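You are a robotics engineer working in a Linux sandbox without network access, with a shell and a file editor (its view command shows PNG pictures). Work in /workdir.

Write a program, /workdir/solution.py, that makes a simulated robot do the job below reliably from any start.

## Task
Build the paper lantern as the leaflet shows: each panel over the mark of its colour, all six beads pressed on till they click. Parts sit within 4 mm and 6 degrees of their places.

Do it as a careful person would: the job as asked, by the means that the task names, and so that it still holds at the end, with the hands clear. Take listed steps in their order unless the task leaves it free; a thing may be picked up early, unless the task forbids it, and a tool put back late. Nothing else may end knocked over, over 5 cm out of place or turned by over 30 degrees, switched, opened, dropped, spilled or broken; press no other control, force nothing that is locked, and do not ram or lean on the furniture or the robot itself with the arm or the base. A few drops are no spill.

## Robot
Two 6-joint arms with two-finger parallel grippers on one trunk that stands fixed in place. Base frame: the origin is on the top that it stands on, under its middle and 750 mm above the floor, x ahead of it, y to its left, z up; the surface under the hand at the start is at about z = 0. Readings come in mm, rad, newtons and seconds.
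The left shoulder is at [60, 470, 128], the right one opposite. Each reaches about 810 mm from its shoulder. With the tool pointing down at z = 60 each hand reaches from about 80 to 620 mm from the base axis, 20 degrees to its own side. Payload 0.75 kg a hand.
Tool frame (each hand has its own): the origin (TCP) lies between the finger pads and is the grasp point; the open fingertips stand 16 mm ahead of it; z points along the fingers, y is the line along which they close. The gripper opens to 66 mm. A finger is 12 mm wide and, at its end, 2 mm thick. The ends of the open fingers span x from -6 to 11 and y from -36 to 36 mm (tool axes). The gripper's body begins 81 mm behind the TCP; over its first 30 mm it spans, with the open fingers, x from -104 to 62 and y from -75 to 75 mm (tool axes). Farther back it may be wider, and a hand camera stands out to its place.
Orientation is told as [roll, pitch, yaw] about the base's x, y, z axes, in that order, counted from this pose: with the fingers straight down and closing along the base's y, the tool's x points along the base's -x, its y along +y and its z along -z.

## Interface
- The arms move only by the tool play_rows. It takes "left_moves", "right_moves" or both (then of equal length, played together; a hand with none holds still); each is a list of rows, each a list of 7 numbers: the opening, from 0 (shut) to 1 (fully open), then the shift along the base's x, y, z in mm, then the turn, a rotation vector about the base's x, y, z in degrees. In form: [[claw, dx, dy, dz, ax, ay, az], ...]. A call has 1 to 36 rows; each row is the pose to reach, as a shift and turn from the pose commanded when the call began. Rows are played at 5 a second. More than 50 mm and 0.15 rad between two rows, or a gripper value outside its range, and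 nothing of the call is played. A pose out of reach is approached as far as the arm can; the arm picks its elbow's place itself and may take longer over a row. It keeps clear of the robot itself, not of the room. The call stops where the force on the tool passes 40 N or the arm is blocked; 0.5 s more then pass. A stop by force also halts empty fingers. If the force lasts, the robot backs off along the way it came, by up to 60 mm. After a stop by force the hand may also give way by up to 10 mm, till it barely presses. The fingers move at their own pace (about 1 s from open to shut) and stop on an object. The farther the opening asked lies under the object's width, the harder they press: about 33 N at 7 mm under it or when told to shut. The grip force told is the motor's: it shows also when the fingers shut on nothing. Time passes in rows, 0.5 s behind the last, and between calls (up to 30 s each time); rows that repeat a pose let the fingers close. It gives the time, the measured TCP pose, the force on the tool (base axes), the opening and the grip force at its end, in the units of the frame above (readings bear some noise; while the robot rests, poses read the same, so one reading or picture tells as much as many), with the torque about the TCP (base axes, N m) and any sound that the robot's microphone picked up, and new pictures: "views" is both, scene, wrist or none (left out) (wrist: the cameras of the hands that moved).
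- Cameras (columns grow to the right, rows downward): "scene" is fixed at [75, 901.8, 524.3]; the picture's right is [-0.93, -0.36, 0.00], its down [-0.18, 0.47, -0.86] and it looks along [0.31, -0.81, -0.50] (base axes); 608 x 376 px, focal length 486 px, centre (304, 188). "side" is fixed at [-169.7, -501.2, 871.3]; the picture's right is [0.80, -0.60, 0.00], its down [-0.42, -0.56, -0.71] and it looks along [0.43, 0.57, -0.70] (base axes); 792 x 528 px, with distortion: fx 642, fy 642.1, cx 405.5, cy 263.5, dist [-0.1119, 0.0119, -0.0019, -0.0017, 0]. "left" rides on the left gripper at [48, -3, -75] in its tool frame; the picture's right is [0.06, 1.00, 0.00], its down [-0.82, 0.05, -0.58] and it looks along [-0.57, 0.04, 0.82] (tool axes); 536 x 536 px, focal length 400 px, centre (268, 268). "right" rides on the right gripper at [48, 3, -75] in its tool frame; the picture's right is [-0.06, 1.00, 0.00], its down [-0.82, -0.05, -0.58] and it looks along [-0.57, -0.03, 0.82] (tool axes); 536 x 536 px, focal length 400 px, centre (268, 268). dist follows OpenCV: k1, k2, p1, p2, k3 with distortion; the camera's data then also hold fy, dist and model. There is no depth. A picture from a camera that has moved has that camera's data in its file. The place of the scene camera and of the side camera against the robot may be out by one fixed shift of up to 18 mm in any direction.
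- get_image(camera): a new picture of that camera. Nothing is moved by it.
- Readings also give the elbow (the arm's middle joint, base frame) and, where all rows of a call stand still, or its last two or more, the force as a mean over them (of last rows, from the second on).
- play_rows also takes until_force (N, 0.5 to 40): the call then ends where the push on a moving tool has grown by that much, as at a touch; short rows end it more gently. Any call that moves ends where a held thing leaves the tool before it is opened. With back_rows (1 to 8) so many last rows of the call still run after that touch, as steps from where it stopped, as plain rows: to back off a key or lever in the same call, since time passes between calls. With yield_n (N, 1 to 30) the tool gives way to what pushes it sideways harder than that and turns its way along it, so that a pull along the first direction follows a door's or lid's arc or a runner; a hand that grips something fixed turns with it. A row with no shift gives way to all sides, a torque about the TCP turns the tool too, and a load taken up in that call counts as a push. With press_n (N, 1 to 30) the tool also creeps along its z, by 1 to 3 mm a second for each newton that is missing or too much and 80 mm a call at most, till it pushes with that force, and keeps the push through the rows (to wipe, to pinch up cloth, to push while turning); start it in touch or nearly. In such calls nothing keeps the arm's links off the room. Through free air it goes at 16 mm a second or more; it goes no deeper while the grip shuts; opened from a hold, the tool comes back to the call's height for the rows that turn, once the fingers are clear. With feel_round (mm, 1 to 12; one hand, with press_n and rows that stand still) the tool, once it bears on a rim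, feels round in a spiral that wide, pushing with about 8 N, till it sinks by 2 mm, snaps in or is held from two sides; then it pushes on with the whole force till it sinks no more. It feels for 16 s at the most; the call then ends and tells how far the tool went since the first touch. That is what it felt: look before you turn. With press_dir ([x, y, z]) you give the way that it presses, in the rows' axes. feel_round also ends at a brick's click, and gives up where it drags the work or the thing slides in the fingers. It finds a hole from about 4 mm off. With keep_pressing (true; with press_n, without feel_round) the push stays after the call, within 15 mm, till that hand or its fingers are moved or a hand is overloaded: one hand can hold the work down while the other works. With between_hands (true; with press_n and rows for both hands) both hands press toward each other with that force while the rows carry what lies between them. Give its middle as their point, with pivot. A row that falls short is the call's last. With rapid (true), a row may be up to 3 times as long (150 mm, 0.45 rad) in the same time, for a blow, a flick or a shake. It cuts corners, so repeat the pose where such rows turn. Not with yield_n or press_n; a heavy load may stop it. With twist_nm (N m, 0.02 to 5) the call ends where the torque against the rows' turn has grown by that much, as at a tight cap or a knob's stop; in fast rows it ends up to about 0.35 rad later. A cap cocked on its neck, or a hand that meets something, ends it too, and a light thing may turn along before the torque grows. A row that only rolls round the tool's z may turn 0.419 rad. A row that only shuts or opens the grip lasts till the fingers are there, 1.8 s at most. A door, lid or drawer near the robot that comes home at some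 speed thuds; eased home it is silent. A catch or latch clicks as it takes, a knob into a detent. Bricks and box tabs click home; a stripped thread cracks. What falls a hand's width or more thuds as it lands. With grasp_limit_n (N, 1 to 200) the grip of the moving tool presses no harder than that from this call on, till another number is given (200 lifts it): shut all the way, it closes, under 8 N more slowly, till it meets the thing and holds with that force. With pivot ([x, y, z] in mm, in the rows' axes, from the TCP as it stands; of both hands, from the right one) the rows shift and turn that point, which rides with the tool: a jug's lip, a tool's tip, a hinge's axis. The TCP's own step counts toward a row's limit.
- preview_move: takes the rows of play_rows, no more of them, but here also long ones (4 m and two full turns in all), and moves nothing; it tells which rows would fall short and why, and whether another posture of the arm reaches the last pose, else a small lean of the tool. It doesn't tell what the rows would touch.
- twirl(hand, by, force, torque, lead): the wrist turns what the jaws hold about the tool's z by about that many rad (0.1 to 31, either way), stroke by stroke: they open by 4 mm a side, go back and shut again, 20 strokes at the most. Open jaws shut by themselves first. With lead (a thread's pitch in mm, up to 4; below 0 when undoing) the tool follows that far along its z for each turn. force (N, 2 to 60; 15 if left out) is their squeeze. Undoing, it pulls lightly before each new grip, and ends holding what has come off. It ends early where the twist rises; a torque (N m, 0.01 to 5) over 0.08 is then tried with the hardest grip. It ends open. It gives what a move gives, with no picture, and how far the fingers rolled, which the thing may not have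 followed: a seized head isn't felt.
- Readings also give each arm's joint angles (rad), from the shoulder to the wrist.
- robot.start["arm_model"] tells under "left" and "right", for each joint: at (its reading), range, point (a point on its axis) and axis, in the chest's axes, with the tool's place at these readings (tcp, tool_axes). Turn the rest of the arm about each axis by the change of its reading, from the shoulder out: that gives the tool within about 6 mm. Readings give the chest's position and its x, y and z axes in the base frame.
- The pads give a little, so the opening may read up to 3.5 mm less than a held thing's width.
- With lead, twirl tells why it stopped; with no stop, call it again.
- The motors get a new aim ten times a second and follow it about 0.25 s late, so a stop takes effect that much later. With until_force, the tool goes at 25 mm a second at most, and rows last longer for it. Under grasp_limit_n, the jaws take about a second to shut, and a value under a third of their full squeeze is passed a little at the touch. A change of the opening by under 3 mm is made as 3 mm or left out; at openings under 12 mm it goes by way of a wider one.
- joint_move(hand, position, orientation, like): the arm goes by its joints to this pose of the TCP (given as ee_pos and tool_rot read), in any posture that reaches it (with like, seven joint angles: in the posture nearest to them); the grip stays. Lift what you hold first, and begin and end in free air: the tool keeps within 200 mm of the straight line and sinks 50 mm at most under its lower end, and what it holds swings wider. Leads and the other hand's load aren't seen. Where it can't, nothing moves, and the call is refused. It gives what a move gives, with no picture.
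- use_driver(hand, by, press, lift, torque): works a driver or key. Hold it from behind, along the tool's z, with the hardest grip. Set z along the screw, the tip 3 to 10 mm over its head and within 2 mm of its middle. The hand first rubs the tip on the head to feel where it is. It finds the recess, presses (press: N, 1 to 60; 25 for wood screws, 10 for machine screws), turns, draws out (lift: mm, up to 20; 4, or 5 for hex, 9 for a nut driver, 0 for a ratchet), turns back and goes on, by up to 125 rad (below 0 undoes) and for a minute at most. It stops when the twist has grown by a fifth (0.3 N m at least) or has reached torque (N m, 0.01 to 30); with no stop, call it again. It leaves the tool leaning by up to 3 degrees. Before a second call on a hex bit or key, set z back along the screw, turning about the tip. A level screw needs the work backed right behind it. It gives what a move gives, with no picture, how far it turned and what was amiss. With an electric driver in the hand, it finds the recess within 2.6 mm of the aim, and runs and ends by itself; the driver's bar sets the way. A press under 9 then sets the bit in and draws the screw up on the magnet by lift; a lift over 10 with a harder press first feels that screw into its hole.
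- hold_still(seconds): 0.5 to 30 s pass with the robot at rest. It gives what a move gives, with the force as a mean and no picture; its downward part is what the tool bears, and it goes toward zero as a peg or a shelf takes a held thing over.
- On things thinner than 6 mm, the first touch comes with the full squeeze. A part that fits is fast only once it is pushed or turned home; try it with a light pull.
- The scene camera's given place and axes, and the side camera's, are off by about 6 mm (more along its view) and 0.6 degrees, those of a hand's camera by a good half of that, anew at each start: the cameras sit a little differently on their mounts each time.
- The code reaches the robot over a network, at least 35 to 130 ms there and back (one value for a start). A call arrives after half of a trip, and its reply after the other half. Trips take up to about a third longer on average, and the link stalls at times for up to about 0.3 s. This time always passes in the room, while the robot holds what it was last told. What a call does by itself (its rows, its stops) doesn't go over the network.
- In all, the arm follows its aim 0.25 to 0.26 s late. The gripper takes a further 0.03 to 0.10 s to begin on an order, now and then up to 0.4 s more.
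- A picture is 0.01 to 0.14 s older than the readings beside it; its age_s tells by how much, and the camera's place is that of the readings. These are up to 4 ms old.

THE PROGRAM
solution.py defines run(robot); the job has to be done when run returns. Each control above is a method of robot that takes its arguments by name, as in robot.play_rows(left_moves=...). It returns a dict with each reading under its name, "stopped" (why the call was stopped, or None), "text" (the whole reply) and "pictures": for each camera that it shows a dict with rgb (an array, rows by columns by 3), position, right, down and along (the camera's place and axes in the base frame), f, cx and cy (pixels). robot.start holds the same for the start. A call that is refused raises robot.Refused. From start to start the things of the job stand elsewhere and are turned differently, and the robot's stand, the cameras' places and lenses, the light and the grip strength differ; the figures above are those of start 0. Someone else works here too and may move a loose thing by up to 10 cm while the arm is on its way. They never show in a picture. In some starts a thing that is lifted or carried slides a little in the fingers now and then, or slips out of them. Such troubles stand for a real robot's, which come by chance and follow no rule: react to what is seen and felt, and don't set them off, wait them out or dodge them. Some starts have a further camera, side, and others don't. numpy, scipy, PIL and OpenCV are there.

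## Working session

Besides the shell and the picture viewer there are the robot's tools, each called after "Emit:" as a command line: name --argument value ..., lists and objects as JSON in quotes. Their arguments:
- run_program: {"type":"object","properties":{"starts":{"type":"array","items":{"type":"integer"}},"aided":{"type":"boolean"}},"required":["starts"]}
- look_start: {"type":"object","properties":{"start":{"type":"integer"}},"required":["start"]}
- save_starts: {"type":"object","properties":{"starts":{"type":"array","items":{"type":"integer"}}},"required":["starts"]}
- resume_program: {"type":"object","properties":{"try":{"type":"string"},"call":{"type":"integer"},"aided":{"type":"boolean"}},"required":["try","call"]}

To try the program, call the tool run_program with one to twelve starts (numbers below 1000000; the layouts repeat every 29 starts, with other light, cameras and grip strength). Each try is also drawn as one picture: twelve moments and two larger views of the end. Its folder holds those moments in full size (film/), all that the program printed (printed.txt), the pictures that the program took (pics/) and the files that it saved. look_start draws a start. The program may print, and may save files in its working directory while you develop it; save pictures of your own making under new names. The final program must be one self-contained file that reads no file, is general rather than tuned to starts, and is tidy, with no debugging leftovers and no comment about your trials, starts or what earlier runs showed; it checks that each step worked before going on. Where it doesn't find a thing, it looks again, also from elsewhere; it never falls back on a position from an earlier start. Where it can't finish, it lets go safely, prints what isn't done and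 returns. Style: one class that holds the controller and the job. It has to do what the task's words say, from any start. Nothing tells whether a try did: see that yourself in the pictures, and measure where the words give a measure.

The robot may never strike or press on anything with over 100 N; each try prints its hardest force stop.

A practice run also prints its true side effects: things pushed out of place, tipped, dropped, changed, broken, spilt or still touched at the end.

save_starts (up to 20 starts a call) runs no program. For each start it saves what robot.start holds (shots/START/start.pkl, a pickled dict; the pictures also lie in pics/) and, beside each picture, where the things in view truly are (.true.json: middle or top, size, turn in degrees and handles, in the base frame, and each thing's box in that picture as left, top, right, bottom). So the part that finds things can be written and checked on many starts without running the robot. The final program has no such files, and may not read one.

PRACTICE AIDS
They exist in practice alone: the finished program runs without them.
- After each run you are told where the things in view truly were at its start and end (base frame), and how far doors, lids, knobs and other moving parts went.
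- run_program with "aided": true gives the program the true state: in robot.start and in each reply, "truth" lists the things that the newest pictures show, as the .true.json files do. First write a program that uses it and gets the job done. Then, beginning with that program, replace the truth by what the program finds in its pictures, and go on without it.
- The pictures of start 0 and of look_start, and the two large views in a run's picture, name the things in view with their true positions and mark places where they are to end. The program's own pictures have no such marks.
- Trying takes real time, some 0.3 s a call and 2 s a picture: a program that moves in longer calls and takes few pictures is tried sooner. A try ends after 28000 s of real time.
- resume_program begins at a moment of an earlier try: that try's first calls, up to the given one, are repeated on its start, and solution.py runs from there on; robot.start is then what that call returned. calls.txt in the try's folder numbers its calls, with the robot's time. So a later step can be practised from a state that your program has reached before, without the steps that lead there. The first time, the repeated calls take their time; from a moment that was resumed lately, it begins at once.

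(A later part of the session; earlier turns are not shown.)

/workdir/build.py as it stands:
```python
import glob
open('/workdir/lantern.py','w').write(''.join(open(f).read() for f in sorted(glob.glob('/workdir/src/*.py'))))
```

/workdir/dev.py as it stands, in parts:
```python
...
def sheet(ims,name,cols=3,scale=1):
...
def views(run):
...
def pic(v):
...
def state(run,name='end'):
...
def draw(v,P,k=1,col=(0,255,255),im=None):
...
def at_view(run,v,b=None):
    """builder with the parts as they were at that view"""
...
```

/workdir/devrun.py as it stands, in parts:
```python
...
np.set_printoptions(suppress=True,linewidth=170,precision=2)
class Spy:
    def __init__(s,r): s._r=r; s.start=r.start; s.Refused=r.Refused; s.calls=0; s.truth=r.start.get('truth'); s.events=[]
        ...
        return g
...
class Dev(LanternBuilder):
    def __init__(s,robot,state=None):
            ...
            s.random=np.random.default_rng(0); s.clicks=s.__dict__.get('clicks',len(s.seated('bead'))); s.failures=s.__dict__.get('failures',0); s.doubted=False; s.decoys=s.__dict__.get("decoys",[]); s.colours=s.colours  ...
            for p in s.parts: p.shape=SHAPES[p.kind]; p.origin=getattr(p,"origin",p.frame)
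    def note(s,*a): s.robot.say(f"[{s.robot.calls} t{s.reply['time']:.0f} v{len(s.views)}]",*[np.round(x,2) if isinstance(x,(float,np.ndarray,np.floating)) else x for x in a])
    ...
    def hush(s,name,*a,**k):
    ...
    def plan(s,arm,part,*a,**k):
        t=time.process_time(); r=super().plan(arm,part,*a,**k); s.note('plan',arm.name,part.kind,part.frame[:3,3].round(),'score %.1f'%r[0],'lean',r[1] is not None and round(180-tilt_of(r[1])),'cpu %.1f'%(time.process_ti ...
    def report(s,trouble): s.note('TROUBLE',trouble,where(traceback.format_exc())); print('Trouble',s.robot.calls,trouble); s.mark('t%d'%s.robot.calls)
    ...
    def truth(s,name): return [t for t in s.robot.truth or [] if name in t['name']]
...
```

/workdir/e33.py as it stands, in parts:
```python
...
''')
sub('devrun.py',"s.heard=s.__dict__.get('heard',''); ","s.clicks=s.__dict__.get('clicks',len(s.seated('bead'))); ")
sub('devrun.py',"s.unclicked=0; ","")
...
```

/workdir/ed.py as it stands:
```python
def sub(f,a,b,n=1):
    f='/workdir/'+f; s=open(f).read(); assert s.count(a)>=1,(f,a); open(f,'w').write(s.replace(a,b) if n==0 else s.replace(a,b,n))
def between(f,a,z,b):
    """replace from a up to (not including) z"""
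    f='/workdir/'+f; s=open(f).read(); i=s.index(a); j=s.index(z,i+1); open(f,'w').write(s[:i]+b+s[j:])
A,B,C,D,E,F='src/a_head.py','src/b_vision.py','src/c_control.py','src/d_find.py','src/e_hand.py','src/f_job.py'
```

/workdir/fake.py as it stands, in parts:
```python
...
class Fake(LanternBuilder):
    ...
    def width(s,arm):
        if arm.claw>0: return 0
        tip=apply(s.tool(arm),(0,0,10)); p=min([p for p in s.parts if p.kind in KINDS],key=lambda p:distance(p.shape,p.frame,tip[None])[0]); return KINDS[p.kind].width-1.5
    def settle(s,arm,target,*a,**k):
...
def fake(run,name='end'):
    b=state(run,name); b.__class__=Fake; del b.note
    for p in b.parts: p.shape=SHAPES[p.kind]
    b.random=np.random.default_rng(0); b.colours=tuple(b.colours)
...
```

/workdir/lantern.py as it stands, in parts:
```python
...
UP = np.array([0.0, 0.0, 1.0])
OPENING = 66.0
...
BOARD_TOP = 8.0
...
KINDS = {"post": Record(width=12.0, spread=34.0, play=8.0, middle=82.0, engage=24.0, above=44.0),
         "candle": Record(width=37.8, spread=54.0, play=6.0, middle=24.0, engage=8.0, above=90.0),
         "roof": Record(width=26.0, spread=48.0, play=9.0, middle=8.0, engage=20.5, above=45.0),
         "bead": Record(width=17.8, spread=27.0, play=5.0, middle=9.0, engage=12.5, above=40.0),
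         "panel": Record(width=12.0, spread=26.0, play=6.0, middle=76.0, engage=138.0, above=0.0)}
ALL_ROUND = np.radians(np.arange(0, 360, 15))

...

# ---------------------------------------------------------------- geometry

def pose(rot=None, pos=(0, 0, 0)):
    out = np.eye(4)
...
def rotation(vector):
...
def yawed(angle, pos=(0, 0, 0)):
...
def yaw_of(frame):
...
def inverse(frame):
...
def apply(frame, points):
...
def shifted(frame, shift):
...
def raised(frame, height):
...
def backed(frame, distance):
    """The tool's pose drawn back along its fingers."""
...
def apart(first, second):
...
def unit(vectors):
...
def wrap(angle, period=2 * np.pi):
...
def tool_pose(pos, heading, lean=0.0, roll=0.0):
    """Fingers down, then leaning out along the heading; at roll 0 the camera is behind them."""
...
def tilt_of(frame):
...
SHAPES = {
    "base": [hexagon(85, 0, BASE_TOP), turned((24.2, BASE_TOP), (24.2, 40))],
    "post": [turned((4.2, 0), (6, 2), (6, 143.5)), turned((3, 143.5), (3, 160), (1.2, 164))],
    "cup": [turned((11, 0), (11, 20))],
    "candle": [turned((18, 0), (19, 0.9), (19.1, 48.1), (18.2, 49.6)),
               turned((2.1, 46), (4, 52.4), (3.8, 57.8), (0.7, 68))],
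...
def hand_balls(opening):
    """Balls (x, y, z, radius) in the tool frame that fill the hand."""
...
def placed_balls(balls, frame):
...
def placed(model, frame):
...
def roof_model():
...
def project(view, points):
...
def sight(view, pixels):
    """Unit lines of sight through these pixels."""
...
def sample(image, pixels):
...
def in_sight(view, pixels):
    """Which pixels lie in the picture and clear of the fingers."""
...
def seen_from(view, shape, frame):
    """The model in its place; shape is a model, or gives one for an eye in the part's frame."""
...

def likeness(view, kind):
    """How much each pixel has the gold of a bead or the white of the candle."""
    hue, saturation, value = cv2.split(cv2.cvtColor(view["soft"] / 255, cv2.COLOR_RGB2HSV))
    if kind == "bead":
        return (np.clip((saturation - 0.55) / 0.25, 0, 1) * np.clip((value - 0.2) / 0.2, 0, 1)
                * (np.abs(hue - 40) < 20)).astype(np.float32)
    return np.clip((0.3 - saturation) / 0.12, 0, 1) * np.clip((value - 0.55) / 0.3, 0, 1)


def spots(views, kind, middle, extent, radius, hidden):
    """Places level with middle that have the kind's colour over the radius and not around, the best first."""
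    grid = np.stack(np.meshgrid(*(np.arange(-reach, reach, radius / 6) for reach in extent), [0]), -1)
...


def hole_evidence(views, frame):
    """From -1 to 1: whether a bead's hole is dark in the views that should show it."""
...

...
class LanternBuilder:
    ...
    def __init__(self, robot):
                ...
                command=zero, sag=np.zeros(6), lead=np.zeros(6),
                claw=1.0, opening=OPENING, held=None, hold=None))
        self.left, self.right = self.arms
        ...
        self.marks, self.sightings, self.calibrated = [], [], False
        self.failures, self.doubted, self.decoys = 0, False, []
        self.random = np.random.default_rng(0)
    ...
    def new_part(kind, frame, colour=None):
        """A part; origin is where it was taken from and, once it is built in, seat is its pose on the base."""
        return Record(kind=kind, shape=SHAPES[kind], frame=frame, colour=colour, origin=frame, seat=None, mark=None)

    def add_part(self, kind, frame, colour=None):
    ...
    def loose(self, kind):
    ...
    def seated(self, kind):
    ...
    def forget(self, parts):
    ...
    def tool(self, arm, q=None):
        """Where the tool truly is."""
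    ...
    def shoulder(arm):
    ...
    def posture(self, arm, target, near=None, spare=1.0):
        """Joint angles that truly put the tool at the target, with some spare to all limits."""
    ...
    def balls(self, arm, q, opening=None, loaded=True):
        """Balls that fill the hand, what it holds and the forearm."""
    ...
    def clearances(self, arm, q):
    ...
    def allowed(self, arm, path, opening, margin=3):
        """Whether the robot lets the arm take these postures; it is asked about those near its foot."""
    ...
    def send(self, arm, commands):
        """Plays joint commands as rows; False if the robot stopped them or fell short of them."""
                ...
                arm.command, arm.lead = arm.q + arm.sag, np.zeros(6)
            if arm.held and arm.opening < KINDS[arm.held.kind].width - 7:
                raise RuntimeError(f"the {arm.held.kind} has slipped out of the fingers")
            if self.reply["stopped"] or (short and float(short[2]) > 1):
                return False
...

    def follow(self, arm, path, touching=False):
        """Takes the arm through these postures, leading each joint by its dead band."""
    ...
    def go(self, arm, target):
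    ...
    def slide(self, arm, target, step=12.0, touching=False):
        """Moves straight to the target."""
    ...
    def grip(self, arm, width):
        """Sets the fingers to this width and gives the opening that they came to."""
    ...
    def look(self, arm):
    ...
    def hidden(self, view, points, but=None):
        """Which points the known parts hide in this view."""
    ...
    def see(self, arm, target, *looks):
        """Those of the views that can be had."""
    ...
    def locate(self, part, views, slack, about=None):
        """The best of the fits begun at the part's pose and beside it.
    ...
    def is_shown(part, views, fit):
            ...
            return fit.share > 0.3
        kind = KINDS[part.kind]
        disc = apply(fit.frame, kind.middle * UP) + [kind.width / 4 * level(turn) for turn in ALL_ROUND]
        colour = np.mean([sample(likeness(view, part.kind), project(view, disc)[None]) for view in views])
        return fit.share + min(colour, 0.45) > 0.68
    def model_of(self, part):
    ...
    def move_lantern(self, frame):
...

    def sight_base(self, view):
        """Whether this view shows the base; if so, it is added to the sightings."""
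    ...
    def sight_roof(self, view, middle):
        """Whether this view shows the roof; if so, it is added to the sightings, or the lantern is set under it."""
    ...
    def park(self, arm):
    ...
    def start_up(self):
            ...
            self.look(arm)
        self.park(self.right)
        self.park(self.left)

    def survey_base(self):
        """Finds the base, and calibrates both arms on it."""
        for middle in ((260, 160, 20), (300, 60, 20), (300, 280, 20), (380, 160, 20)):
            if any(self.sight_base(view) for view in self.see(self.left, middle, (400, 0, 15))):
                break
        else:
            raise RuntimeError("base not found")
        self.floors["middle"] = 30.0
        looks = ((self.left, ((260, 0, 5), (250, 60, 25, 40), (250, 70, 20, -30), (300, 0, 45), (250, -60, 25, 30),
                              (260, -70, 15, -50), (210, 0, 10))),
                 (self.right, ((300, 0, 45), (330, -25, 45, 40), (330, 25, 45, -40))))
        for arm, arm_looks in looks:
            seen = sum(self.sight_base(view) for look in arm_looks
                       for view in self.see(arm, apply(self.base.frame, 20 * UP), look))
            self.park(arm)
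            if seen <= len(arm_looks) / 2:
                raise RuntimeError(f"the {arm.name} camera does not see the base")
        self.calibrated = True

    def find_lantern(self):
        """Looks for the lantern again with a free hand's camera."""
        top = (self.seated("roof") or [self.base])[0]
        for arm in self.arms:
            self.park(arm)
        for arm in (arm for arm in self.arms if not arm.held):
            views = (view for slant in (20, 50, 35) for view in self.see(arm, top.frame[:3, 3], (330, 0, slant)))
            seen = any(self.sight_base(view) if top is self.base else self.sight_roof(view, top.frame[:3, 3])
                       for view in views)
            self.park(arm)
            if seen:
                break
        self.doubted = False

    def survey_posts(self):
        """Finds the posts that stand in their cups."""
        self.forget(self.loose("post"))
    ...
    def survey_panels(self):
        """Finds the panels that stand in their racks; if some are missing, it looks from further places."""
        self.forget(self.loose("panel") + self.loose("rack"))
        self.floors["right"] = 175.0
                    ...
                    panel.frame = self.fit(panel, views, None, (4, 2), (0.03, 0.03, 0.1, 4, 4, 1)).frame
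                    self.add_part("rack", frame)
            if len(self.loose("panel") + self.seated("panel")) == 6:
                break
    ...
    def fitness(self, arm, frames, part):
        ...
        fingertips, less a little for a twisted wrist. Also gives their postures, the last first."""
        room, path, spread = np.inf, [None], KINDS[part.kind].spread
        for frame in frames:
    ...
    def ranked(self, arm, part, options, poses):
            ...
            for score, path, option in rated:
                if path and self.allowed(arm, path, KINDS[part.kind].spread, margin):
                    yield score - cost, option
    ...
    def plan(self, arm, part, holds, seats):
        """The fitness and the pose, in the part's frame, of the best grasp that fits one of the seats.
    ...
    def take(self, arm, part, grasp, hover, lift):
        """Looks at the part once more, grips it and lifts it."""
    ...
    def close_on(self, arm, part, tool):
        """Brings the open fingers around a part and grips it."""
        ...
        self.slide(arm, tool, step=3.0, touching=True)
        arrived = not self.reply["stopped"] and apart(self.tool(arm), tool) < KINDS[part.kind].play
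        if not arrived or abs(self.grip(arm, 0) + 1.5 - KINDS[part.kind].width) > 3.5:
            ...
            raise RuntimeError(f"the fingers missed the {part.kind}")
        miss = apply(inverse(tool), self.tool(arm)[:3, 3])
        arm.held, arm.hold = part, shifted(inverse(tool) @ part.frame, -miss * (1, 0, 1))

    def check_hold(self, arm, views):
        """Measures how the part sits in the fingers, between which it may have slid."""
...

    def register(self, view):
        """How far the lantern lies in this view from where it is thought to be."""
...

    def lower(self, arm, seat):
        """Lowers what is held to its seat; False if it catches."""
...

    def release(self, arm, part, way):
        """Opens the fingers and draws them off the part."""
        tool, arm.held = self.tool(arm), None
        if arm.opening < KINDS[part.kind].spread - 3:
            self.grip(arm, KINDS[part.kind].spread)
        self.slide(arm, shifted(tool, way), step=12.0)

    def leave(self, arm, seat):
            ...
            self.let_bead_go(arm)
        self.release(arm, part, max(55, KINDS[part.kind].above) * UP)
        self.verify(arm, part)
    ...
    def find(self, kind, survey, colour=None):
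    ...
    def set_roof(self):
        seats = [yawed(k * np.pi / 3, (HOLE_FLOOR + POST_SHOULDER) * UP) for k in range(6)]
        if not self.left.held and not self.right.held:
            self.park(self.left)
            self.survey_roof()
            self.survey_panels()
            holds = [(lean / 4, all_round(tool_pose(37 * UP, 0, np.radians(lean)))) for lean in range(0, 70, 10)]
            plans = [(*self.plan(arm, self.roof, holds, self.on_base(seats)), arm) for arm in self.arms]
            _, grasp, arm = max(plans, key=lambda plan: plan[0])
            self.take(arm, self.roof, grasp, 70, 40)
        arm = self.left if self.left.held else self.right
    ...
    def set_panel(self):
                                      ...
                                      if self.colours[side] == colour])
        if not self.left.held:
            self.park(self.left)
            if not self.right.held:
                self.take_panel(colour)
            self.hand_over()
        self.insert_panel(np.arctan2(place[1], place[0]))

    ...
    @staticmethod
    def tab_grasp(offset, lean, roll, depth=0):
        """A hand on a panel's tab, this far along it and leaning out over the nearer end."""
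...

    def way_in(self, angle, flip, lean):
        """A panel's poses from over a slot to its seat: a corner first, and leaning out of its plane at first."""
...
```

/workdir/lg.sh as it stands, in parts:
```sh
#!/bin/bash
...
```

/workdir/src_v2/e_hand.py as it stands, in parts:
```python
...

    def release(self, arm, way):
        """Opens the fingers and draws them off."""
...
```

View /workdir/v/a.png

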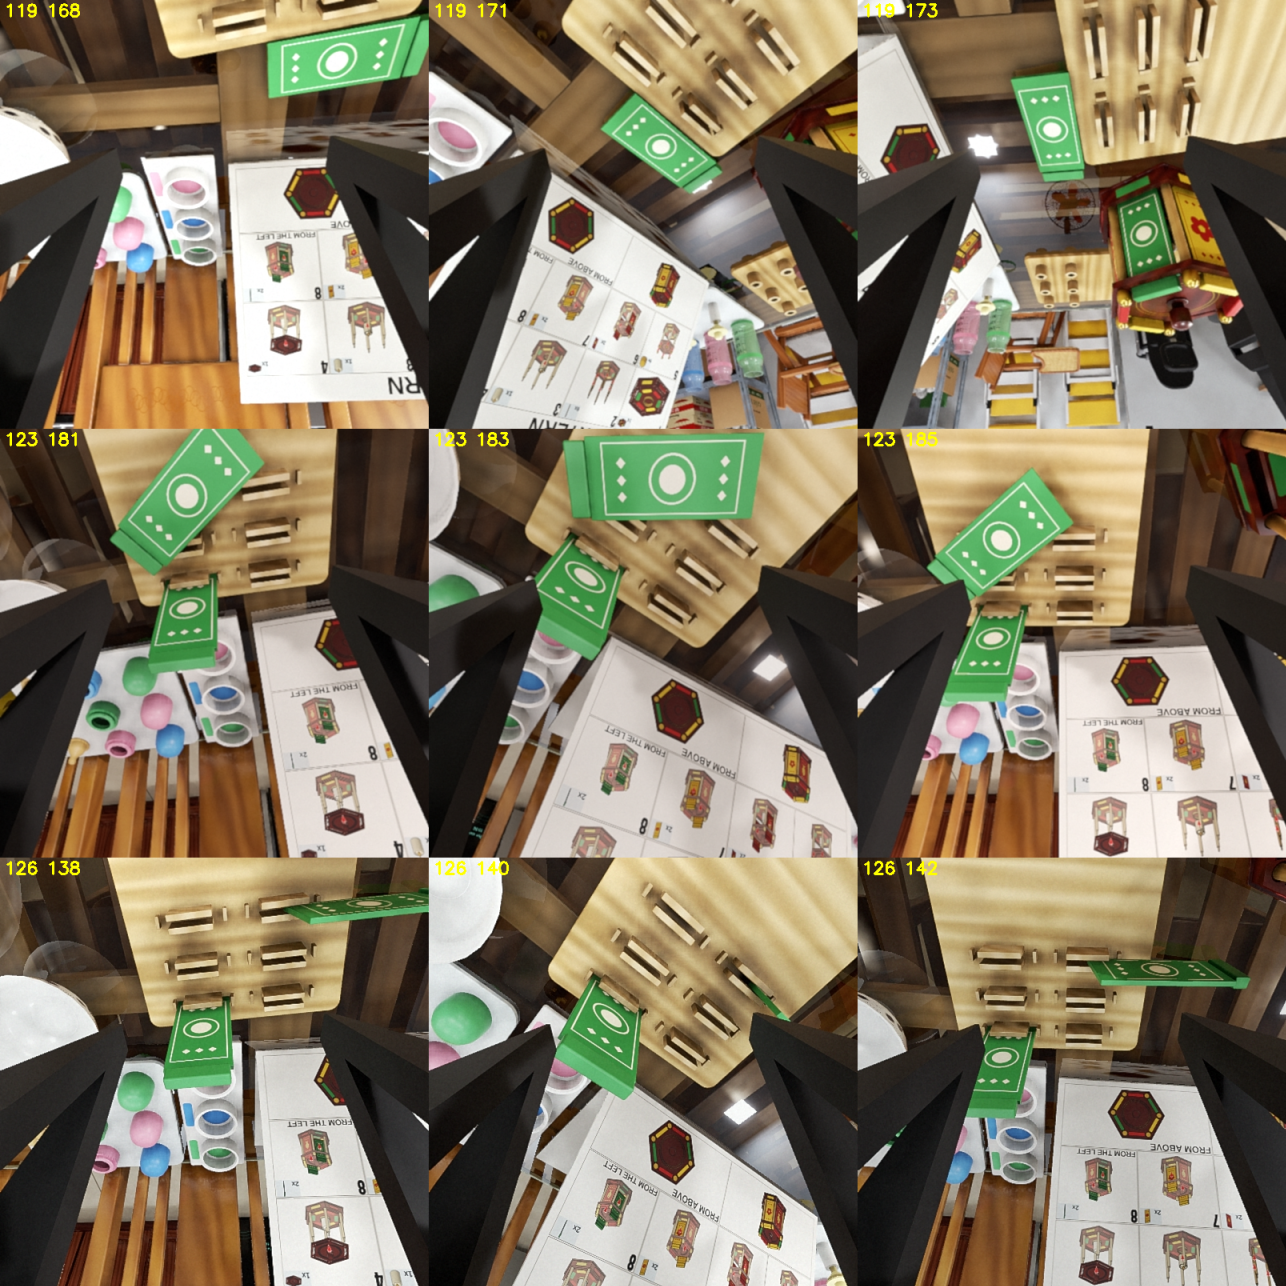

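```bash
cd /workdir; W=120 ./lg.sh 044_start123 712 748 "CHECKPOINT\|plan\|grip"; W=120 ./lg.sh 044_start123 885 910 "CHECKPOINT\|plan\|grip"; W=150 ./lg.sh 044_start123 196 222 "CHECKPOINT\|plan";  cat > t31.py <<'E'
from dev import *
from lantern import *
ims=[]
for run,idx in (('044_start119',(150,151,153,154,155)),('044_start123',(155,156,157,56))):
    V=views(run)
    for i in idx:
        v=pic(V[i]); im=v['rgb'].copy()
        F=[F for k,F in v['parts'] if k=='roof'][0]; im=draw(v,placed(roof_model(),F),im=im)
        cv2.putText(im,f"{run[-3:]} {i} {v['hand']}",(5,20),0,.7,(255,255,0),2); ims.append(im)
sheet(ims,'a',3,.8)
E
python3 t31.py
```

```text
[719 v158] fit roof 1 share 0.77 good 111 [-0. 0. -0.] [ 2. -0.4 0.1]
[719 v158] fit roof 1 share 0.45 good 103 [-0. 0. -0.3] [ 0.3 0.4 -0.3]
[719 v158] fit roof 1 share 0.27 good 50 [-0. -0. -0.1] [-0.1 -0.1 0.2]
[719 v158] TROUBLE the lantern is not where it was register:1442 < aligned:1447 < aim:1454 < insert_panel:1789 < set_pan
[733 v162] fit roof 1 share 0.77 good 108 [-0. 0. -0.] [2.3 0.3 0. ]
[733 v162] fit roof 1 share 0.45 good 110 [-0. 0. -0.4] [ 0.2 0.8 -0.4]
[733 v162] fit roof 1 share 0.26 good 54 [-0. -0. -0.2] [-0.3 0.6 0.1]
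[733 v162] TROUBLE the lantern is not where it was register:1442 < aligned:1447 < aim:1454 < insert_panel:1789 < set_pan
[747 v166] fit roof 1 share 0.74 good 104 [-0. 0. -0.1] [ 2.1 0.1 -0. ]
[747 v166] fit roof 1 share 0.48 good 115 [-0. 0. -0.3] [ 0.1 0.5 -0.2]
[747 v166] fit roof 1 share 0.30 good 63 [-0. -0. -0.1] [0.3 0.5 0.2]
[747 v166] locate check_hold panel 3 share 0.39 good 187 [4.4 0.3 1. ] [ 0.8 7.2 -9.4]
[747 v166] hold panel [ 0.1 4.5 -1. ] [-1.5 1.7 8.7] open 10.8
[891 v197] fit roof 1 share 0.22 good 22 [-0. 0. 0.2] [ 0.2 -0.9 -0.1]
[891 v197] TROUBLE the lantern is not where it was register:1442 < aim:1453 < insert_panel:1789 < set_panel:1715 < build
[895 v198] NO ROOF
[897 v199] NO ROOF
[899 v200] NO ROOF
[907 v203] fit roof 1 share 0.83 good 70 [ 0. 0. -0.] [ 2.5 -0.1 0.6]
[907 v203] fit roof 1 share 0.36 good 49 [-0. -0. 0.1] [-2.1 -2.2 -0.6]
[907 v203] fit roof 1 share 0.29 good 47 [ 0. -0. 0.2] [-2.5 -1.1 -0.3]
[907 v203] locate check_hold panel 3 share 0.36 good 152 [ 3. -5.4 3.1] [21.1 14.3 -3.3]
[907 v203] hold panel [-0.6 -6.5 -1.8] [-6. 1.6 9.8] open 10.8
[909 v203] settle 0.39 in 2
[910 v203] glide True [-34.1 1.7 164.3] [-3.4, 7.2, -3.9] open 10.8
[197 v56] settle 0.48 in 3
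[198 v56] slide lag [-1.3 1.5 -1.5] [-3.1, 13.8, -0.5] open 47.5
[199 v56] grip left 0 -> 24.7 31.1
EVT 201 373.6 stopped in row 4 (left hand): the held thing left the tool; the commanded pose is now the measured one ['stopped in row 4 (left hand): t
[201 v56] TROUBLE the roof has slipped out of the fingers send:925 < follow:938 < travel:953 < go:958 < put:1475 < set_roof:1652 < build:1852
[204 v56] grip left 66.0 -> 65.5 0.1
[206 v57] NO ROOF
[208 v58] NO ROOF
[210 v59] NO ROOF
[212 v60] NO ROOF
[214 v61] NO ROOF
[216 v62] NO ROOF
[216 v62] TROUBLE roof not found survey_roof:1320 < set_roof:1645 < build:1852
```

View /workdir/v/a.png

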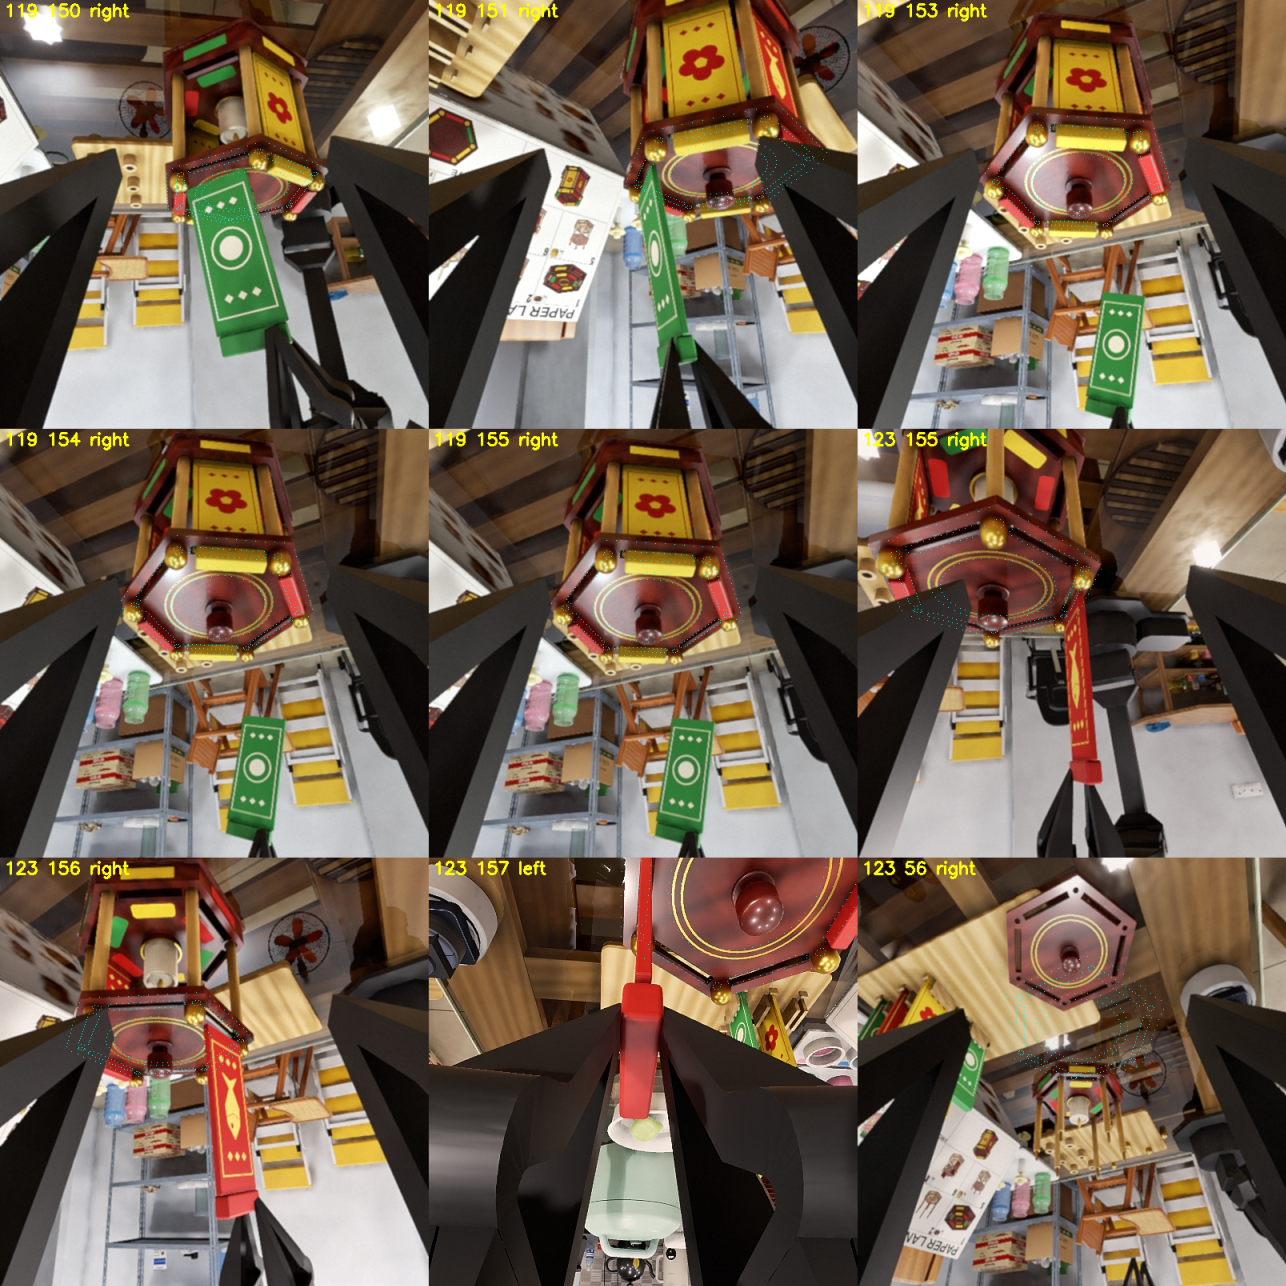

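```bash
cd /workdir; cat > t32.py <<'E'
from dev import *
from lantern import *
import collections
for run in ('041_start120','041_start125','041_start129','042_start139','042_start141','042_start142','044_start119','044_start122','044_start123','044_start126'):
    V=views(run); S=collections.defaultdict(list); n=0
    for v in V:
        if v['hand']!='right' or not any(k=='panel' for k,F in v['parts']) or not v['truth']: continue
        n+=1
        if n%3: continue
        v=pic(v); b=at_view(run,v,state(run)); hsv=cv2.cvtColor(v['soft']/255,cv2.COLOR_RGB2HSV)
        for p in b.parts:
            if p.kind=='panel':
                eye=apply(inverse(p.frame),v['cam'][:3,3])
                if abs(eye[0])<60: continue
                P=apply(p.frame,[(np.sign(eye[0])*2.5,y,z) for y in(-20,20) for z in (30,40,100,110)]); u=project(v,P); ok=in_sight(v,u)&~b.hidden(v,P,p)
                S[p.colour]+=list(sample(hsv,u[None])[0][ok])
            if p.kind=='rack':
                P=apply(p.frame,[(x,y,0) for x in(-23,23) for y in(-20,0,20)]); u=project(v,P); ok=in_sight(v,u)&~b.hidden(v,P,p)
                S['board']+=list(sample(hsv,u[None])[0][ok])
        v['soft']=None; v['rgb']=None
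    out=''
    for k in ('red','yellow','green','board'):
        a=np.array(S[k]).reshape(-1,3); 
        if len(a)<5: continue
        a[:,0]=wrap(a[:,0],360); q=np.percentile(a,[12,88],axis=0); out+=f" {k[0]} h{q[0,0]:.0f}..{q[1,0]:.0f} s{q[0,1]:.2f}-{q[1,1]:.2f} v{q[0,2]:.2f}-{q[1,2]:.2f} |"
    print(run[-3:],out)
E
python3 t32.py
```

```text
120  r h2..15 s0.83-0.94 v0.39-0.68 | y h41..47 s0.80-0.90 v0.37-0.76 | g h92..122 s0.48-0.73 v0.21-0.53 | b h31..41 s0.40-0.54 v0.48-0.77 |
125  y h42..46 s0.85-0.87 v0.78-0.83 | g h116..127 s0.36-0.59 v0.53-0.67 | b h31..37 s0.42-0.59 v0.50-0.72 |
129  r h3..9 s0.90-0.95 v0.40-0.64 | g h99..125 s0.46-0.73 v0.23-0.63 | b h34..44 s0.37-0.50 v0.55-0.77 |
139  r h2..79 s0.06-0.96 v0.32-0.71 | b h36..43 s0.39-0.59 v0.41-0.63 |
141  r h1..4 s0.81-0.95 v0.25-0.71 | g h126..126 s0.58-0.62 v0.42-0.45 | b h34..40 s0.38-0.54 v0.44-0.63 |
142  y h41..43 s0.86-0.89 v0.70-0.78 | g h122..124 s0.58-0.59 v0.49-0.56 | b h30..35 s0.44-0.61 v0.49-0.80 |
119  r h4..20 s0.68-0.91 v0.60-0.77 | y h42..48 s0.82-0.88 v0.65-0.79 | g h114..125 s0.48-0.61 v0.45-0.57 | b h2..40 s0.39-0.63 v0.41-0.89 |
122  g h88..118 s0.51-0.71 v0.27-0.48 | b h32..38 s0.42-0.55 v0.53-0.79 |
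123  r h2..11 s0.72-0.90 v0.54-0.84 | y h40..46 s0.82-0.90 v0.51-0.82 | g h88..124 s0.26-0.61 v0.40-0.66 | b h30..39 s0.44-0.59 v0.44-0.80 |
126  r h3..14 s0.78-0.92 v0.56-0.72 | y h41..46 s0.84-0.88 v0.60-0.79 | g h115..126 s0.60-0.66 v0.33-0.55 | b h34..41 s0.38-0.51 v0.48-0.73 |
```

```bash
cd /workdir; cat > e35.py <<'E'
from ed import *
sub(A,'ALL_ROUND =','''TAB_ENDS = Record(width=56.0, spread=OPENING, play=8.0)    # two more ways to pinch a panel
EDGE = Record(width=5.0, spread=26.0, play=8.0)
ALL_ROUND =''')
sub(A,'''

# ---------------------------------------------------------------- geometry''','''# The hue, how far it may be off, and the least saturation.
HUES = {"bead": (40, 20, 0.55), "red": (5, 18, 0.55), "yellow": (46, 14, 0.6), "green": (120, 45, 0.2)}


# ---------------------------------------------------------------- geometry''')
between(B,'def likeness(','def spots(','''def likeness(view, kind):
    """How much each pixel has the white of the candle, the gold of a bead or a panel's colour."""
    hue, saturation, value = cv2.split(cv2.cvtColor(view["soft"] / 255, cv2.COLOR_RGB2HSV))
    if kind == "candle":
        return np.clip((0.3 - saturation) / 0.12, 0, 1) * np.clip((value - 0.55) / 0.3, 0, 1)
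    middle, off, least = HUES[kind]
    return (np.clip((saturation - least) / 0.25, 0, 1) * np.clip((value - 0.2) / 0.2, 0, 1)
            * (np.abs(wrap(hue - middle, 360)) < off)).astype(np.float32)


''')
sub(B,'def hole_evidence(','''def panel_poses(views, colour, spot, hidden, random):
    """Poses near the spot, turned anyhow, at which a panel's outline holds its colour; the best first."""
    inside = [(0, y, z) for y in (-25, 0, 25) for z in np.linspace(-69, 69, 7)]
    outside = [(0, y, z) for y in (-38, 38) for z in np.linspace(-69, 69, 7)]
    outside += [(0, y, z) for y in (-25, 0, 25) for z in (-84, 84)]
    weights = np.r_[np.full(len(inside), 1.5), np.full(len(outside), -1.0)]
    maps = []
    for view in views:
        pixels = np.argwhere(likeness(view, colour) > 0)
        shown = ~hidden(view, view["cam"][:3, 3] + 999 * sight(view, pixels[:, ::-1]))
        clear = np.zeros(view["free"].shape, np.float32)
        clear[tuple(pixels[shown].T)] = likeness(view, colour)[tuple(pixels[shown].T)]
        maps.append(cv2.GaussianBlur(clear * view["free"], (0, 0), 3))
    middles, turns = spot + random.uniform(-60, 60, (6000, 3)), Rotation.random(6000, random)
    for scale in np.geomspace(1, 0.06, 12):
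        points = middles[:, None] + np.array(inside + outside) @ turns.as_matrix().transpose(0, 2, 1)
        scores = sum(sample(image, project(view, points)) @ weights for view, image in zip(views, maps))
        best = np.argsort(-scores)[:40]
        frames = [pose(turns[k].as_matrix(), middles[k]) for k in best]
        middles = np.repeat(middles[best], 50, 0) + scale * random.normal(0, 12, (2000, 3))
        turns = Rotation.from_rotvec(scale * random.normal(0, 0.25, (2000, 3))) * turns[np.repeat(best, 50)]
    return [frame @ pose(rotation((flip, 0, 0))) @ pose(None, -76 * UP) for frame in frames[:3] for flip in (0, np.pi)]


def hole_evidence(''')
# --- pinches and slips
sub(C,'claw=1.0, opening=OPENING, held=None, hold=None))','claw=1.0, opening=OPENING, held=None, hold=None, pinch=None))')
sub(C,'self.failures, self.doubted, self.decoys = 0, False, []','self.failures, self.doubted, self.decoys, self.fell = 0, False, [], np.zeros(3)')
sub(C,'''return Record(kind=kind, shape=SHAPES[kind], frame=frame, colour=colour, origin=frame, seat=None, mark=None)''','''return Record(kind=kind, shape=SHAPES[kind], pinch=KINDS.get(kind), colour=colour,
                      frame=frame, origin=frame, seat=None, mark=None)''')
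between(C,'            if arm.held and arm.opening < KINDS','            if self.reply["stopped"] or (short','''            self.check_grip(arm)
''')
sub(C,'    def follow(self','''    def check_grip(self, arm):
        """Notes it if the hand has lost what it held."""
        if arm.held and (arm.opening < 0.4 * arm.pinch.width or "left the tool" in str(self.reply["stopped"])):
            part, arm.held = arm.held, None
            self.fell = part.frame[:3, 3]
            part.frame = yawed(yaw_of(part.frame), (*self.fell[:2], BOARD_TOP))
            if part is not self.roof and part is not self.other(arm).held:
                self.forget([part])
            raise RuntimeError(f"the {part.kind} has slipped out of the fingers")

    def follow(self''')
sub(F,'''            if arm.held and arm.opening < KINDS[arm.held.kind].width - 7:
                arm.held = None
''','''            self.send(arm, [arm.command])
''')
sub(E,'room, path, spread = np.inf, [None], KINDS[part.kind].spread','room, path, spread = np.inf, [None], part.pinch.spread')
sub(E,'self.allowed(arm, path, KINDS[part.kind].spread, margin)','self.allowed(arm, path, part.pinch.spread, margin)')
sub(E,'''        kind = KINDS[part.kind]
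        arm.claw = kind.spread / OPENING
''','''        arm.claw = part.pinch.spread / OPENING
''')
between(E,'        arrived = not self.reply','        miss = apply(','''        arrived = not self.reply["stopped"] and apart(self.tool(arm), tool) < part.pinch.play
        if not arrived or abs(self.grip(arm, 0) + 1.5 - part.pinch.width) > min(3.5, part.pinch.width / 2):
            self.grip(arm, part.pinch.spread)
            self.slide(arm, backed(tool, 45))
            raise RuntimeError(f"the fingers missed the {part.kind}")
''')
sub(E,'arm.held, arm.hold = part, shifted(inverse(tool) @ part.frame, -miss * (1, 0, 1))','arm.held, arm.pinch, arm.hold = part, part.pinch, shifted(inverse(tool) @ part.frame, -miss * (1, 0, 1))')
sub(E,'''        if arm.opening < KINDS[part.kind].spread - 3:
            self.grip(arm, KINDS[part.kind].spread)
''','''        if arm.opening < arm.pinch.spread - 3:
            self.grip(arm, arm.pinch.spread)
''')
sub(E,'def release(self, arm, part, way):','def release(self, arm, way):')
sub(E,'"""Opens the fingers and draws them off the part."""','"""Opens the fingers and draws them off what they held."""')
sub(E,'self.release(arm, part, ','self.release(arm, ',0)
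# --- register
between(E,'    def register(self','    def lower(self','''    def register(self, view, least):
        """How far the lantern lies in this view from where it is thought to be; None if too little of it fits."""
        landmark, slack = (self.seated("roof") or [self.base])[0], (1e-4, 1e-4, 0.01, 3, 3, 0.7)
        pixels = view["f"] / apart(view["cam"], landmark.frame)
        fit = self.fit(landmark, [view], None, (max(4 * pixels, 5), max(2 * pixels, 3), 3, 2), slack)
        if fit.share < 0.35:
            fit = max(fit, self.locate(landmark, [view], slack), key=lambda fit: fit.good)
        if fit.looked > 35 and fit.share < least:
            return None
        return fit.frame @ inverse(landmark.frame) if fit.good > 20 else np.eye(4)

    def aligned(self, views):
        """Those views that show the lantern, with their cameras placed by it."""
        shifts = [self.register(view, 0.18) for view in views]
        return [{**view, "cam": inverse(shift) @ view["cam"]} for view, shift in zip(views, shifts) if shift is not None]

    def aim(self, arm, *looks):
        """Measures where the lantern and the held part are, with these looks of the other hand too."""
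        target = raised(arm.held.frame, -70 if arm.held is self.roof else 0)[:3, 3]
        others, own = self.see(self.other(arm), target, *looks), self.look(arm)
        shift = self.register(own, 0.28)
        if shift is None:
            self.doubted = True
            raise RuntimeError("the lantern is not where it was")
        self.move_lantern(shift @ self.base.frame)
        self.check_hold(arm, [own] + self.aligned(others))

''')
between(D,'    def find_lantern(self','    def survey_posts','''    def find_lantern(self):
        """Looks for the lantern again; a hand that holds something looks past its fingertips."""
        top = (self.seated("roof") or [self.base])[0]
        for arm in self.arms:
            self.park(arm)
        for arm in self.arms:
            views = (view for turn, slant in ((0, 15), (40, 35), (-40, 35))
                     for view in self.see(arm, top.frame[:3, 3], (360, turn, slant, 0, 0.45 if arm.held else 0.12)))
            seen = any(self.sight_base(view) if top is self.base else self.sight_roof(view, top.frame[:3, 3])
                       for view in views)
            self.park(arm)
            if seen:
                break
        self.doubted = False

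''')
# --- panels
sub(D,'self.forget(self.loose("panel") + self.loose("rack"))','self.forget(self.loose("panel"))')
sub(D,'''                    self.add_part("rack", frame)
''','''                    self.forget([rack for rack in self.loose("rack") if apart(rack.frame, frame) < 30])
                    self.add_part("rack", frame)
''')
sub(D,'''        self.park(self.right)
        self.floors["right"] = 60.0
''','''        self.park(self.right)
        self.floors["right"] = 60.0
        for colour in set(self.colours):
            if sum(panel.colour == colour for panel in self.loose("panel") + self.seated("panel")) < 2:
                self.search_panel(colour)

    def search_panel(self, colour):
        """Searches the table for a panel that is not in a rack, first where something last fell."""
        places = itertools.product((170, 400), (-200, 0, 250, 500), [25])
        for place in sorted(map(np.array, places), key=lambda place: np.linalg.norm(place - self.fell)):
            arm = self.left if place[1] > 0 else self.right
            views = self.see(arm, place, (420, 0, 15), (420, 40, 30))
            found = spots(views, colour, place, (190, 190), 30, self.hidden) if views else []
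            done = any(self.identify_panel(arm, colour, spot) for _, spot in found[:2] if spot[0] < 560)
            self.park(arm)
            if done:
                return

    def identify_panel(self, arm, colour, spot):
        """Looks closely for a panel that lies anyhow at the spot; False if none is there."""
        views = self.see(arm, spot, (340, 0, 10), (340, -50, 35), (340, 50, 35))
        if not views:
            return False
        panel = self.new_part("panel", np.eye(4), colour)
        fit = max((self.fit(panel, views, frame, (8, 5, 3, 2), (0.1, 0.1, 0.1, 9, 9, 9))
                   for frame in panel_poses(views, colour, spot, self.hidden, self.random)), key=lambda fit: fit.good)
        if fit.share > 0.3 and fit.good > 90:
            return bool(self.add_part("panel", fit.frame, colour))
        return False
''')
between(F,'        if not self.left.held:\n            self.park(self.left)\n            if not self.right.held','        self.insert_panel(','''        if not self.left.held and not self.right.held:
            self.park(self.left)
            self.take_panel(colour)
        if self.left.held and (self.left.pinch is not KINDS["panel"] or self.left.hold[2, 2] > -0.85):
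            self.hand_over(self.left, EDGE, [grasp for _, grasps in self.edge_holds() for grasp in grasps])
        if self.right.held:
            self.hand_over(self.right, KINDS["panel"], [self.tab_grasp(offset, 15, 0.0, 4) for offset in (12, 4)])
''')
between(F,'    def tab_grasp(','    def way_in(','''    def tab_grasp(offset, lean, roll, depth):
        """A hand on a panel's tab, this far along it and leaning out over the nearer end."""
        return backed(tool_pose((0, offset, 143), -np.sign(offset) * np.pi / 2, np.radians(lean), roll), 16 - depth)

    @staticmethod
    def edge_holds():
        """Costs and grasps on a long edge of a panel."""
        return [(16 + abs(lean - 90) / 10 + abs(height - 70) / 10,
                 [backed(tool_pose((0, -12, height), np.pi / 2, np.radians(lean), roll), 16) for roll in (np.pi, 0)])
                for height in (70, 45, 95) for lean in (90, 110, 70, 130, 50)]

    def take_panel(self, colour):
        """Takes a panel of this colour: by a corner of its tab or, if it has fallen, by an edge or the tab's ends."""
        self.find("panel", self.survey_panels, colour)
        corner = [(abs(lean - 50), [self.tab_grasp(-21, lean, np.pi, 11)]) for lean in (50, 58, 44)]
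        ends = [(24 - depth + abs(lean - 90) / 10,
                 [backed(tool_pose(150 * UP, 0, np.radians(lean), roll), 16 - depth) for roll in (0, np.pi)])
                for depth in (8, 4, 0) for lean in range(45, 136, 15)]
        plans = []
        for panel, turn, arm, (pinch, holds) in itertools.product(
                [panel for panel in self.loose("panel") if panel.colour == colour], (0, np.pi), self.arms[::-1],
                ((KINDS["panel"], corner), (EDGE, self.edge_holds()), (TAB_ENDS, ends))):
            if pinch is KINDS["panel"] or tilt_of(panel.frame) > 12:
                frame, panel.frame, panel.pinch = panel.frame, panel.frame @ yawed(turn), pinch
                score, grasp = self.plan(arm, panel, holds, None)
                plans.append((score - 5 * (arm is self.left), grasp, arm, panel, panel.frame, pinch))
                panel.frame = frame
        _, grasp, arm, panel, panel.frame, panel.pinch = max(plans, key=lambda plan: plan[0])
        self.take(arm, panel, grasp, 50, 45)

    def meeting_pose(self, giver, grasp):
        """The panel's pose at which both hands have most room, the other one with this grasp; or None."""
        taker, other, best, best_score = self.other(giver), inverse(giver.hold), None, 10.0
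        across = unit(grasp[:3, 2] - other[:3, 2]) * np.sign(self.shoulder(giver)[1])
        up = -unit(grasp[:3, 2] + other[:3, 2])
        between = pose([np.cross(across, up), across, up]) @ pose(None, -(grasp[:3, 3] + other[:3, 3]) / 2)
        for x, y, z, turn, roll in itertools.product((150, 200, 250), (-110, -60, -10, 40), (300, 340),
                                                     (-0.4, -0.2, 0, 0.2, 0.4), (0.3, 0, -0.3)):
            frame = yawed(turn, (x, y, z)) @ pose(rotation((roll, 0, 0))) @ between
            postures = [self.posture(giver, frame @ other, spare=2.0), self.posture(taker, frame @ grasp, spare=2.0)]
            if all(q is not None for q in postures):
                room = min(self.clearances(giver, postures[0]).min(),
                           self.room(taker, self.balls(taker, postures[1])).min(), 35)
                score = room + 10 * min(q[2] for q in postures) - 5 * sum(abs(q[3]) for q in postures)
                if score > best_score:
                    best, best_score = frame, score
        return best

    def hand_over(self, giver, pinch, grasps):
        """Passes the panel to the other hand, which takes it with the first of these grasps that has room."""
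        taker, panel = self.other(giver), giver.held
        self.park(taker)
        for grasp, turn in itertools.product(grasps, (0, np.pi)):
            theirs = placed_balls(hand_balls(round(giver.pinch.spread)), inverse(giver.hold @ yawed(turn)))
            ours = np.vstack([placed_balls(hand_balls(round(pinch.spread)), backed(grasp, back)) for back in (0, 25, 55)])
            if (cdist(ours[:, :3], theirs[:, :3]) - ours[:, 3:] - theirs[:, 3]).min() > 3:
                giver.hold = giver.hold @ yawed(turn)
                frame = self.meeting_pose(giver, grasp)
                if frame is not None:
                    break
                giver.hold = giver.hold @ yawed(turn)
        else:
            raise RuntimeError("no room to pass the panel over")
        self.go(giver, frame @ inverse(giver.hold))
        taker.claw, panel.pinch = pinch.spread / OPENING, pinch
        self.go(taker, backed(panel.frame @ grasp, 55))
        fit = self.locate(panel, [self.look(taker)], (0.03, 0.05, 0.03, 4, 4, 4), backed(self.tool(giver), -12))
        if fit.share < 0.3:
            raise RuntimeError(f"the {taker.name} camera does not see the panel")
        giver.hold, panel.frame = inverse(self.tool(giver)) @ fit.frame, fit.frame
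        self.close_on(taker, panel, fit.frame @ grasp)
        self.release(giver, -60 * self.tool(giver)[:3, 2])
        self.grip(giver, OPENING)

''')
sub('devrun.py','p.origin=getattr(p,"origin",p.frame)','p.origin=getattr(p,"origin",p.frame); p.pinch=repinch(getattr(p,"pinch",KINDS.get(p.kind)))\n            for a in s.arms: a.pinch=repinch(getattr(a,"pinch",a.held and a.held.pinch))\n            s.fell=s.__dict__.get("fell",np.zeros(3))')
sub('devrun.py','class Spy:','def repinch(p): return next((q for q in [*KINDS.values(),EDGE,TAB_ENDS] if p is not None and q.width==p.width and q.spread==p.spread),p)\nclass Spy:')
sub('devrun.py',"r=super().plan(arm,part,*a,**k); s.note(","r=super().plan(arm,part,*a,**k); r[1] is None and part.kind=='panel' or s.note(")
sub('devrun.py',"    def sight_base(","    def identify_panel(s,arm,colour,spot):\n        r=s.hush('identify_panel',arm,colour,spot); s.note('identify_panel',arm.name,spot.round(),r,r and apply(s.parts[-1].frame,76*UP),r and s.parts[-1].frame[:3,2],[(t['centre'],t['yaw'],t.get('tilt')) for t in s.truth(colour)]); return r\n    def sight_base(")
sub('fake.py',"    for p in b.parts: p.shape=SHAPES[p.kind]","    for p in b.parts: p.shape=SHAPES[p.kind]; p.pinch=KINDS.get(p.kind)\n    for a in b.arms: a.pinch=a.held and a.held.pinch\n    b.fell=np.zeros(3); b.clicks=len(b.seated('bead'))")
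sub('fake.py',"return KINDS[p.kind].width-1.5","return (arm.pinch if arm.held else p.pinch).width-1.5")
E
python3 e35.py && python3 build.py && cat > t33.py <<'E'
from dev import *
from lantern import *
import time
ims=[]
for run,idx,spot in (('044_start119',(168,171,173),(413,27,25)),('044_start123',(181,183,185),(390,-170,25)),('044_start126',(138,140,142),(360,30,25))):
    V=views(run); vs=[pic(V[i]) for i in idx]; b=at_view(run,pic(V[idx[-1]+6])); b.random=np.random.default_rng(0)
    b.parts=[p for p in b.parts if p.kind!='rack']
    for v in vs[:2]: print('spots',[(round(s,2),p.round()) for s,p in spots([v],'green',np.array((400,0,25)),(190,290),30,b.hidden)[:3]])
    b.see=lambda *a:vs
    t=time.time(); r=b.identify_panel(b.right,'green',np.array(spot,float)); F=b.parts[-1].frame
    f=b.fit(b.parts[-1],vs); print(r,apply(F,76*UP),F[:3,2],F[:3,0],f.share,f.good,time.time()-t)
    for v in vs: ims.append(draw(v,seen_from(v,b.model_of(b.parts[-1]),F),col=(255,0,255)))
sheet(ims,'a',3,.6)
E
python3 t33.py
```

```text
spots [(np.float64(0.51), array([400.,  65.,  25.])), (np.float64(0.49), array([410., -20.,  25.]))]
spots [(np.float64(0.56), array([405.,  60.,  25.])), (np.float64(0.54), array([415., -25.,  25.]))]
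True [414.29  30.49   7.02] [-0.1   0.99 -0.01] [-0.07 -0.02 -1.  ] 0.5056769567002652 314.531067067565 1.930023431777954
spots [(np.float64(0.58), array([ 405., -235.,   25.])), (np.float64(0.49), array([ 350., -150.,   25.]))]
spots [(np.float64(0.55), array([ 405., -230.,   25.])), (np.float64(0.53), array([ 350., -150.,   25.]))]
True [ 377.99 -194.36   35.95] [ 0.56 -0.83  0.  ] [-0.03 -0.02 -1.  ] 0.6072627112823822 380.14645726277126 1.9036731719970703
spots [(np.float64(0.54), array([ 580., -265.,   25.])), (np.float64(0.22), array([375.,  25.,  25.])), (np.float64(0.2), array([375., -20.,  25.]))]
spots [(np.float64(0.56), array([ 585., -255.,   25.]))]
False [ 465.56 -152.51   83.61] [0. 0. 1.] [ 1.    0.04 -0.  ] 0.5819077497963006 363.1104358728915 1.6590590476989746
```

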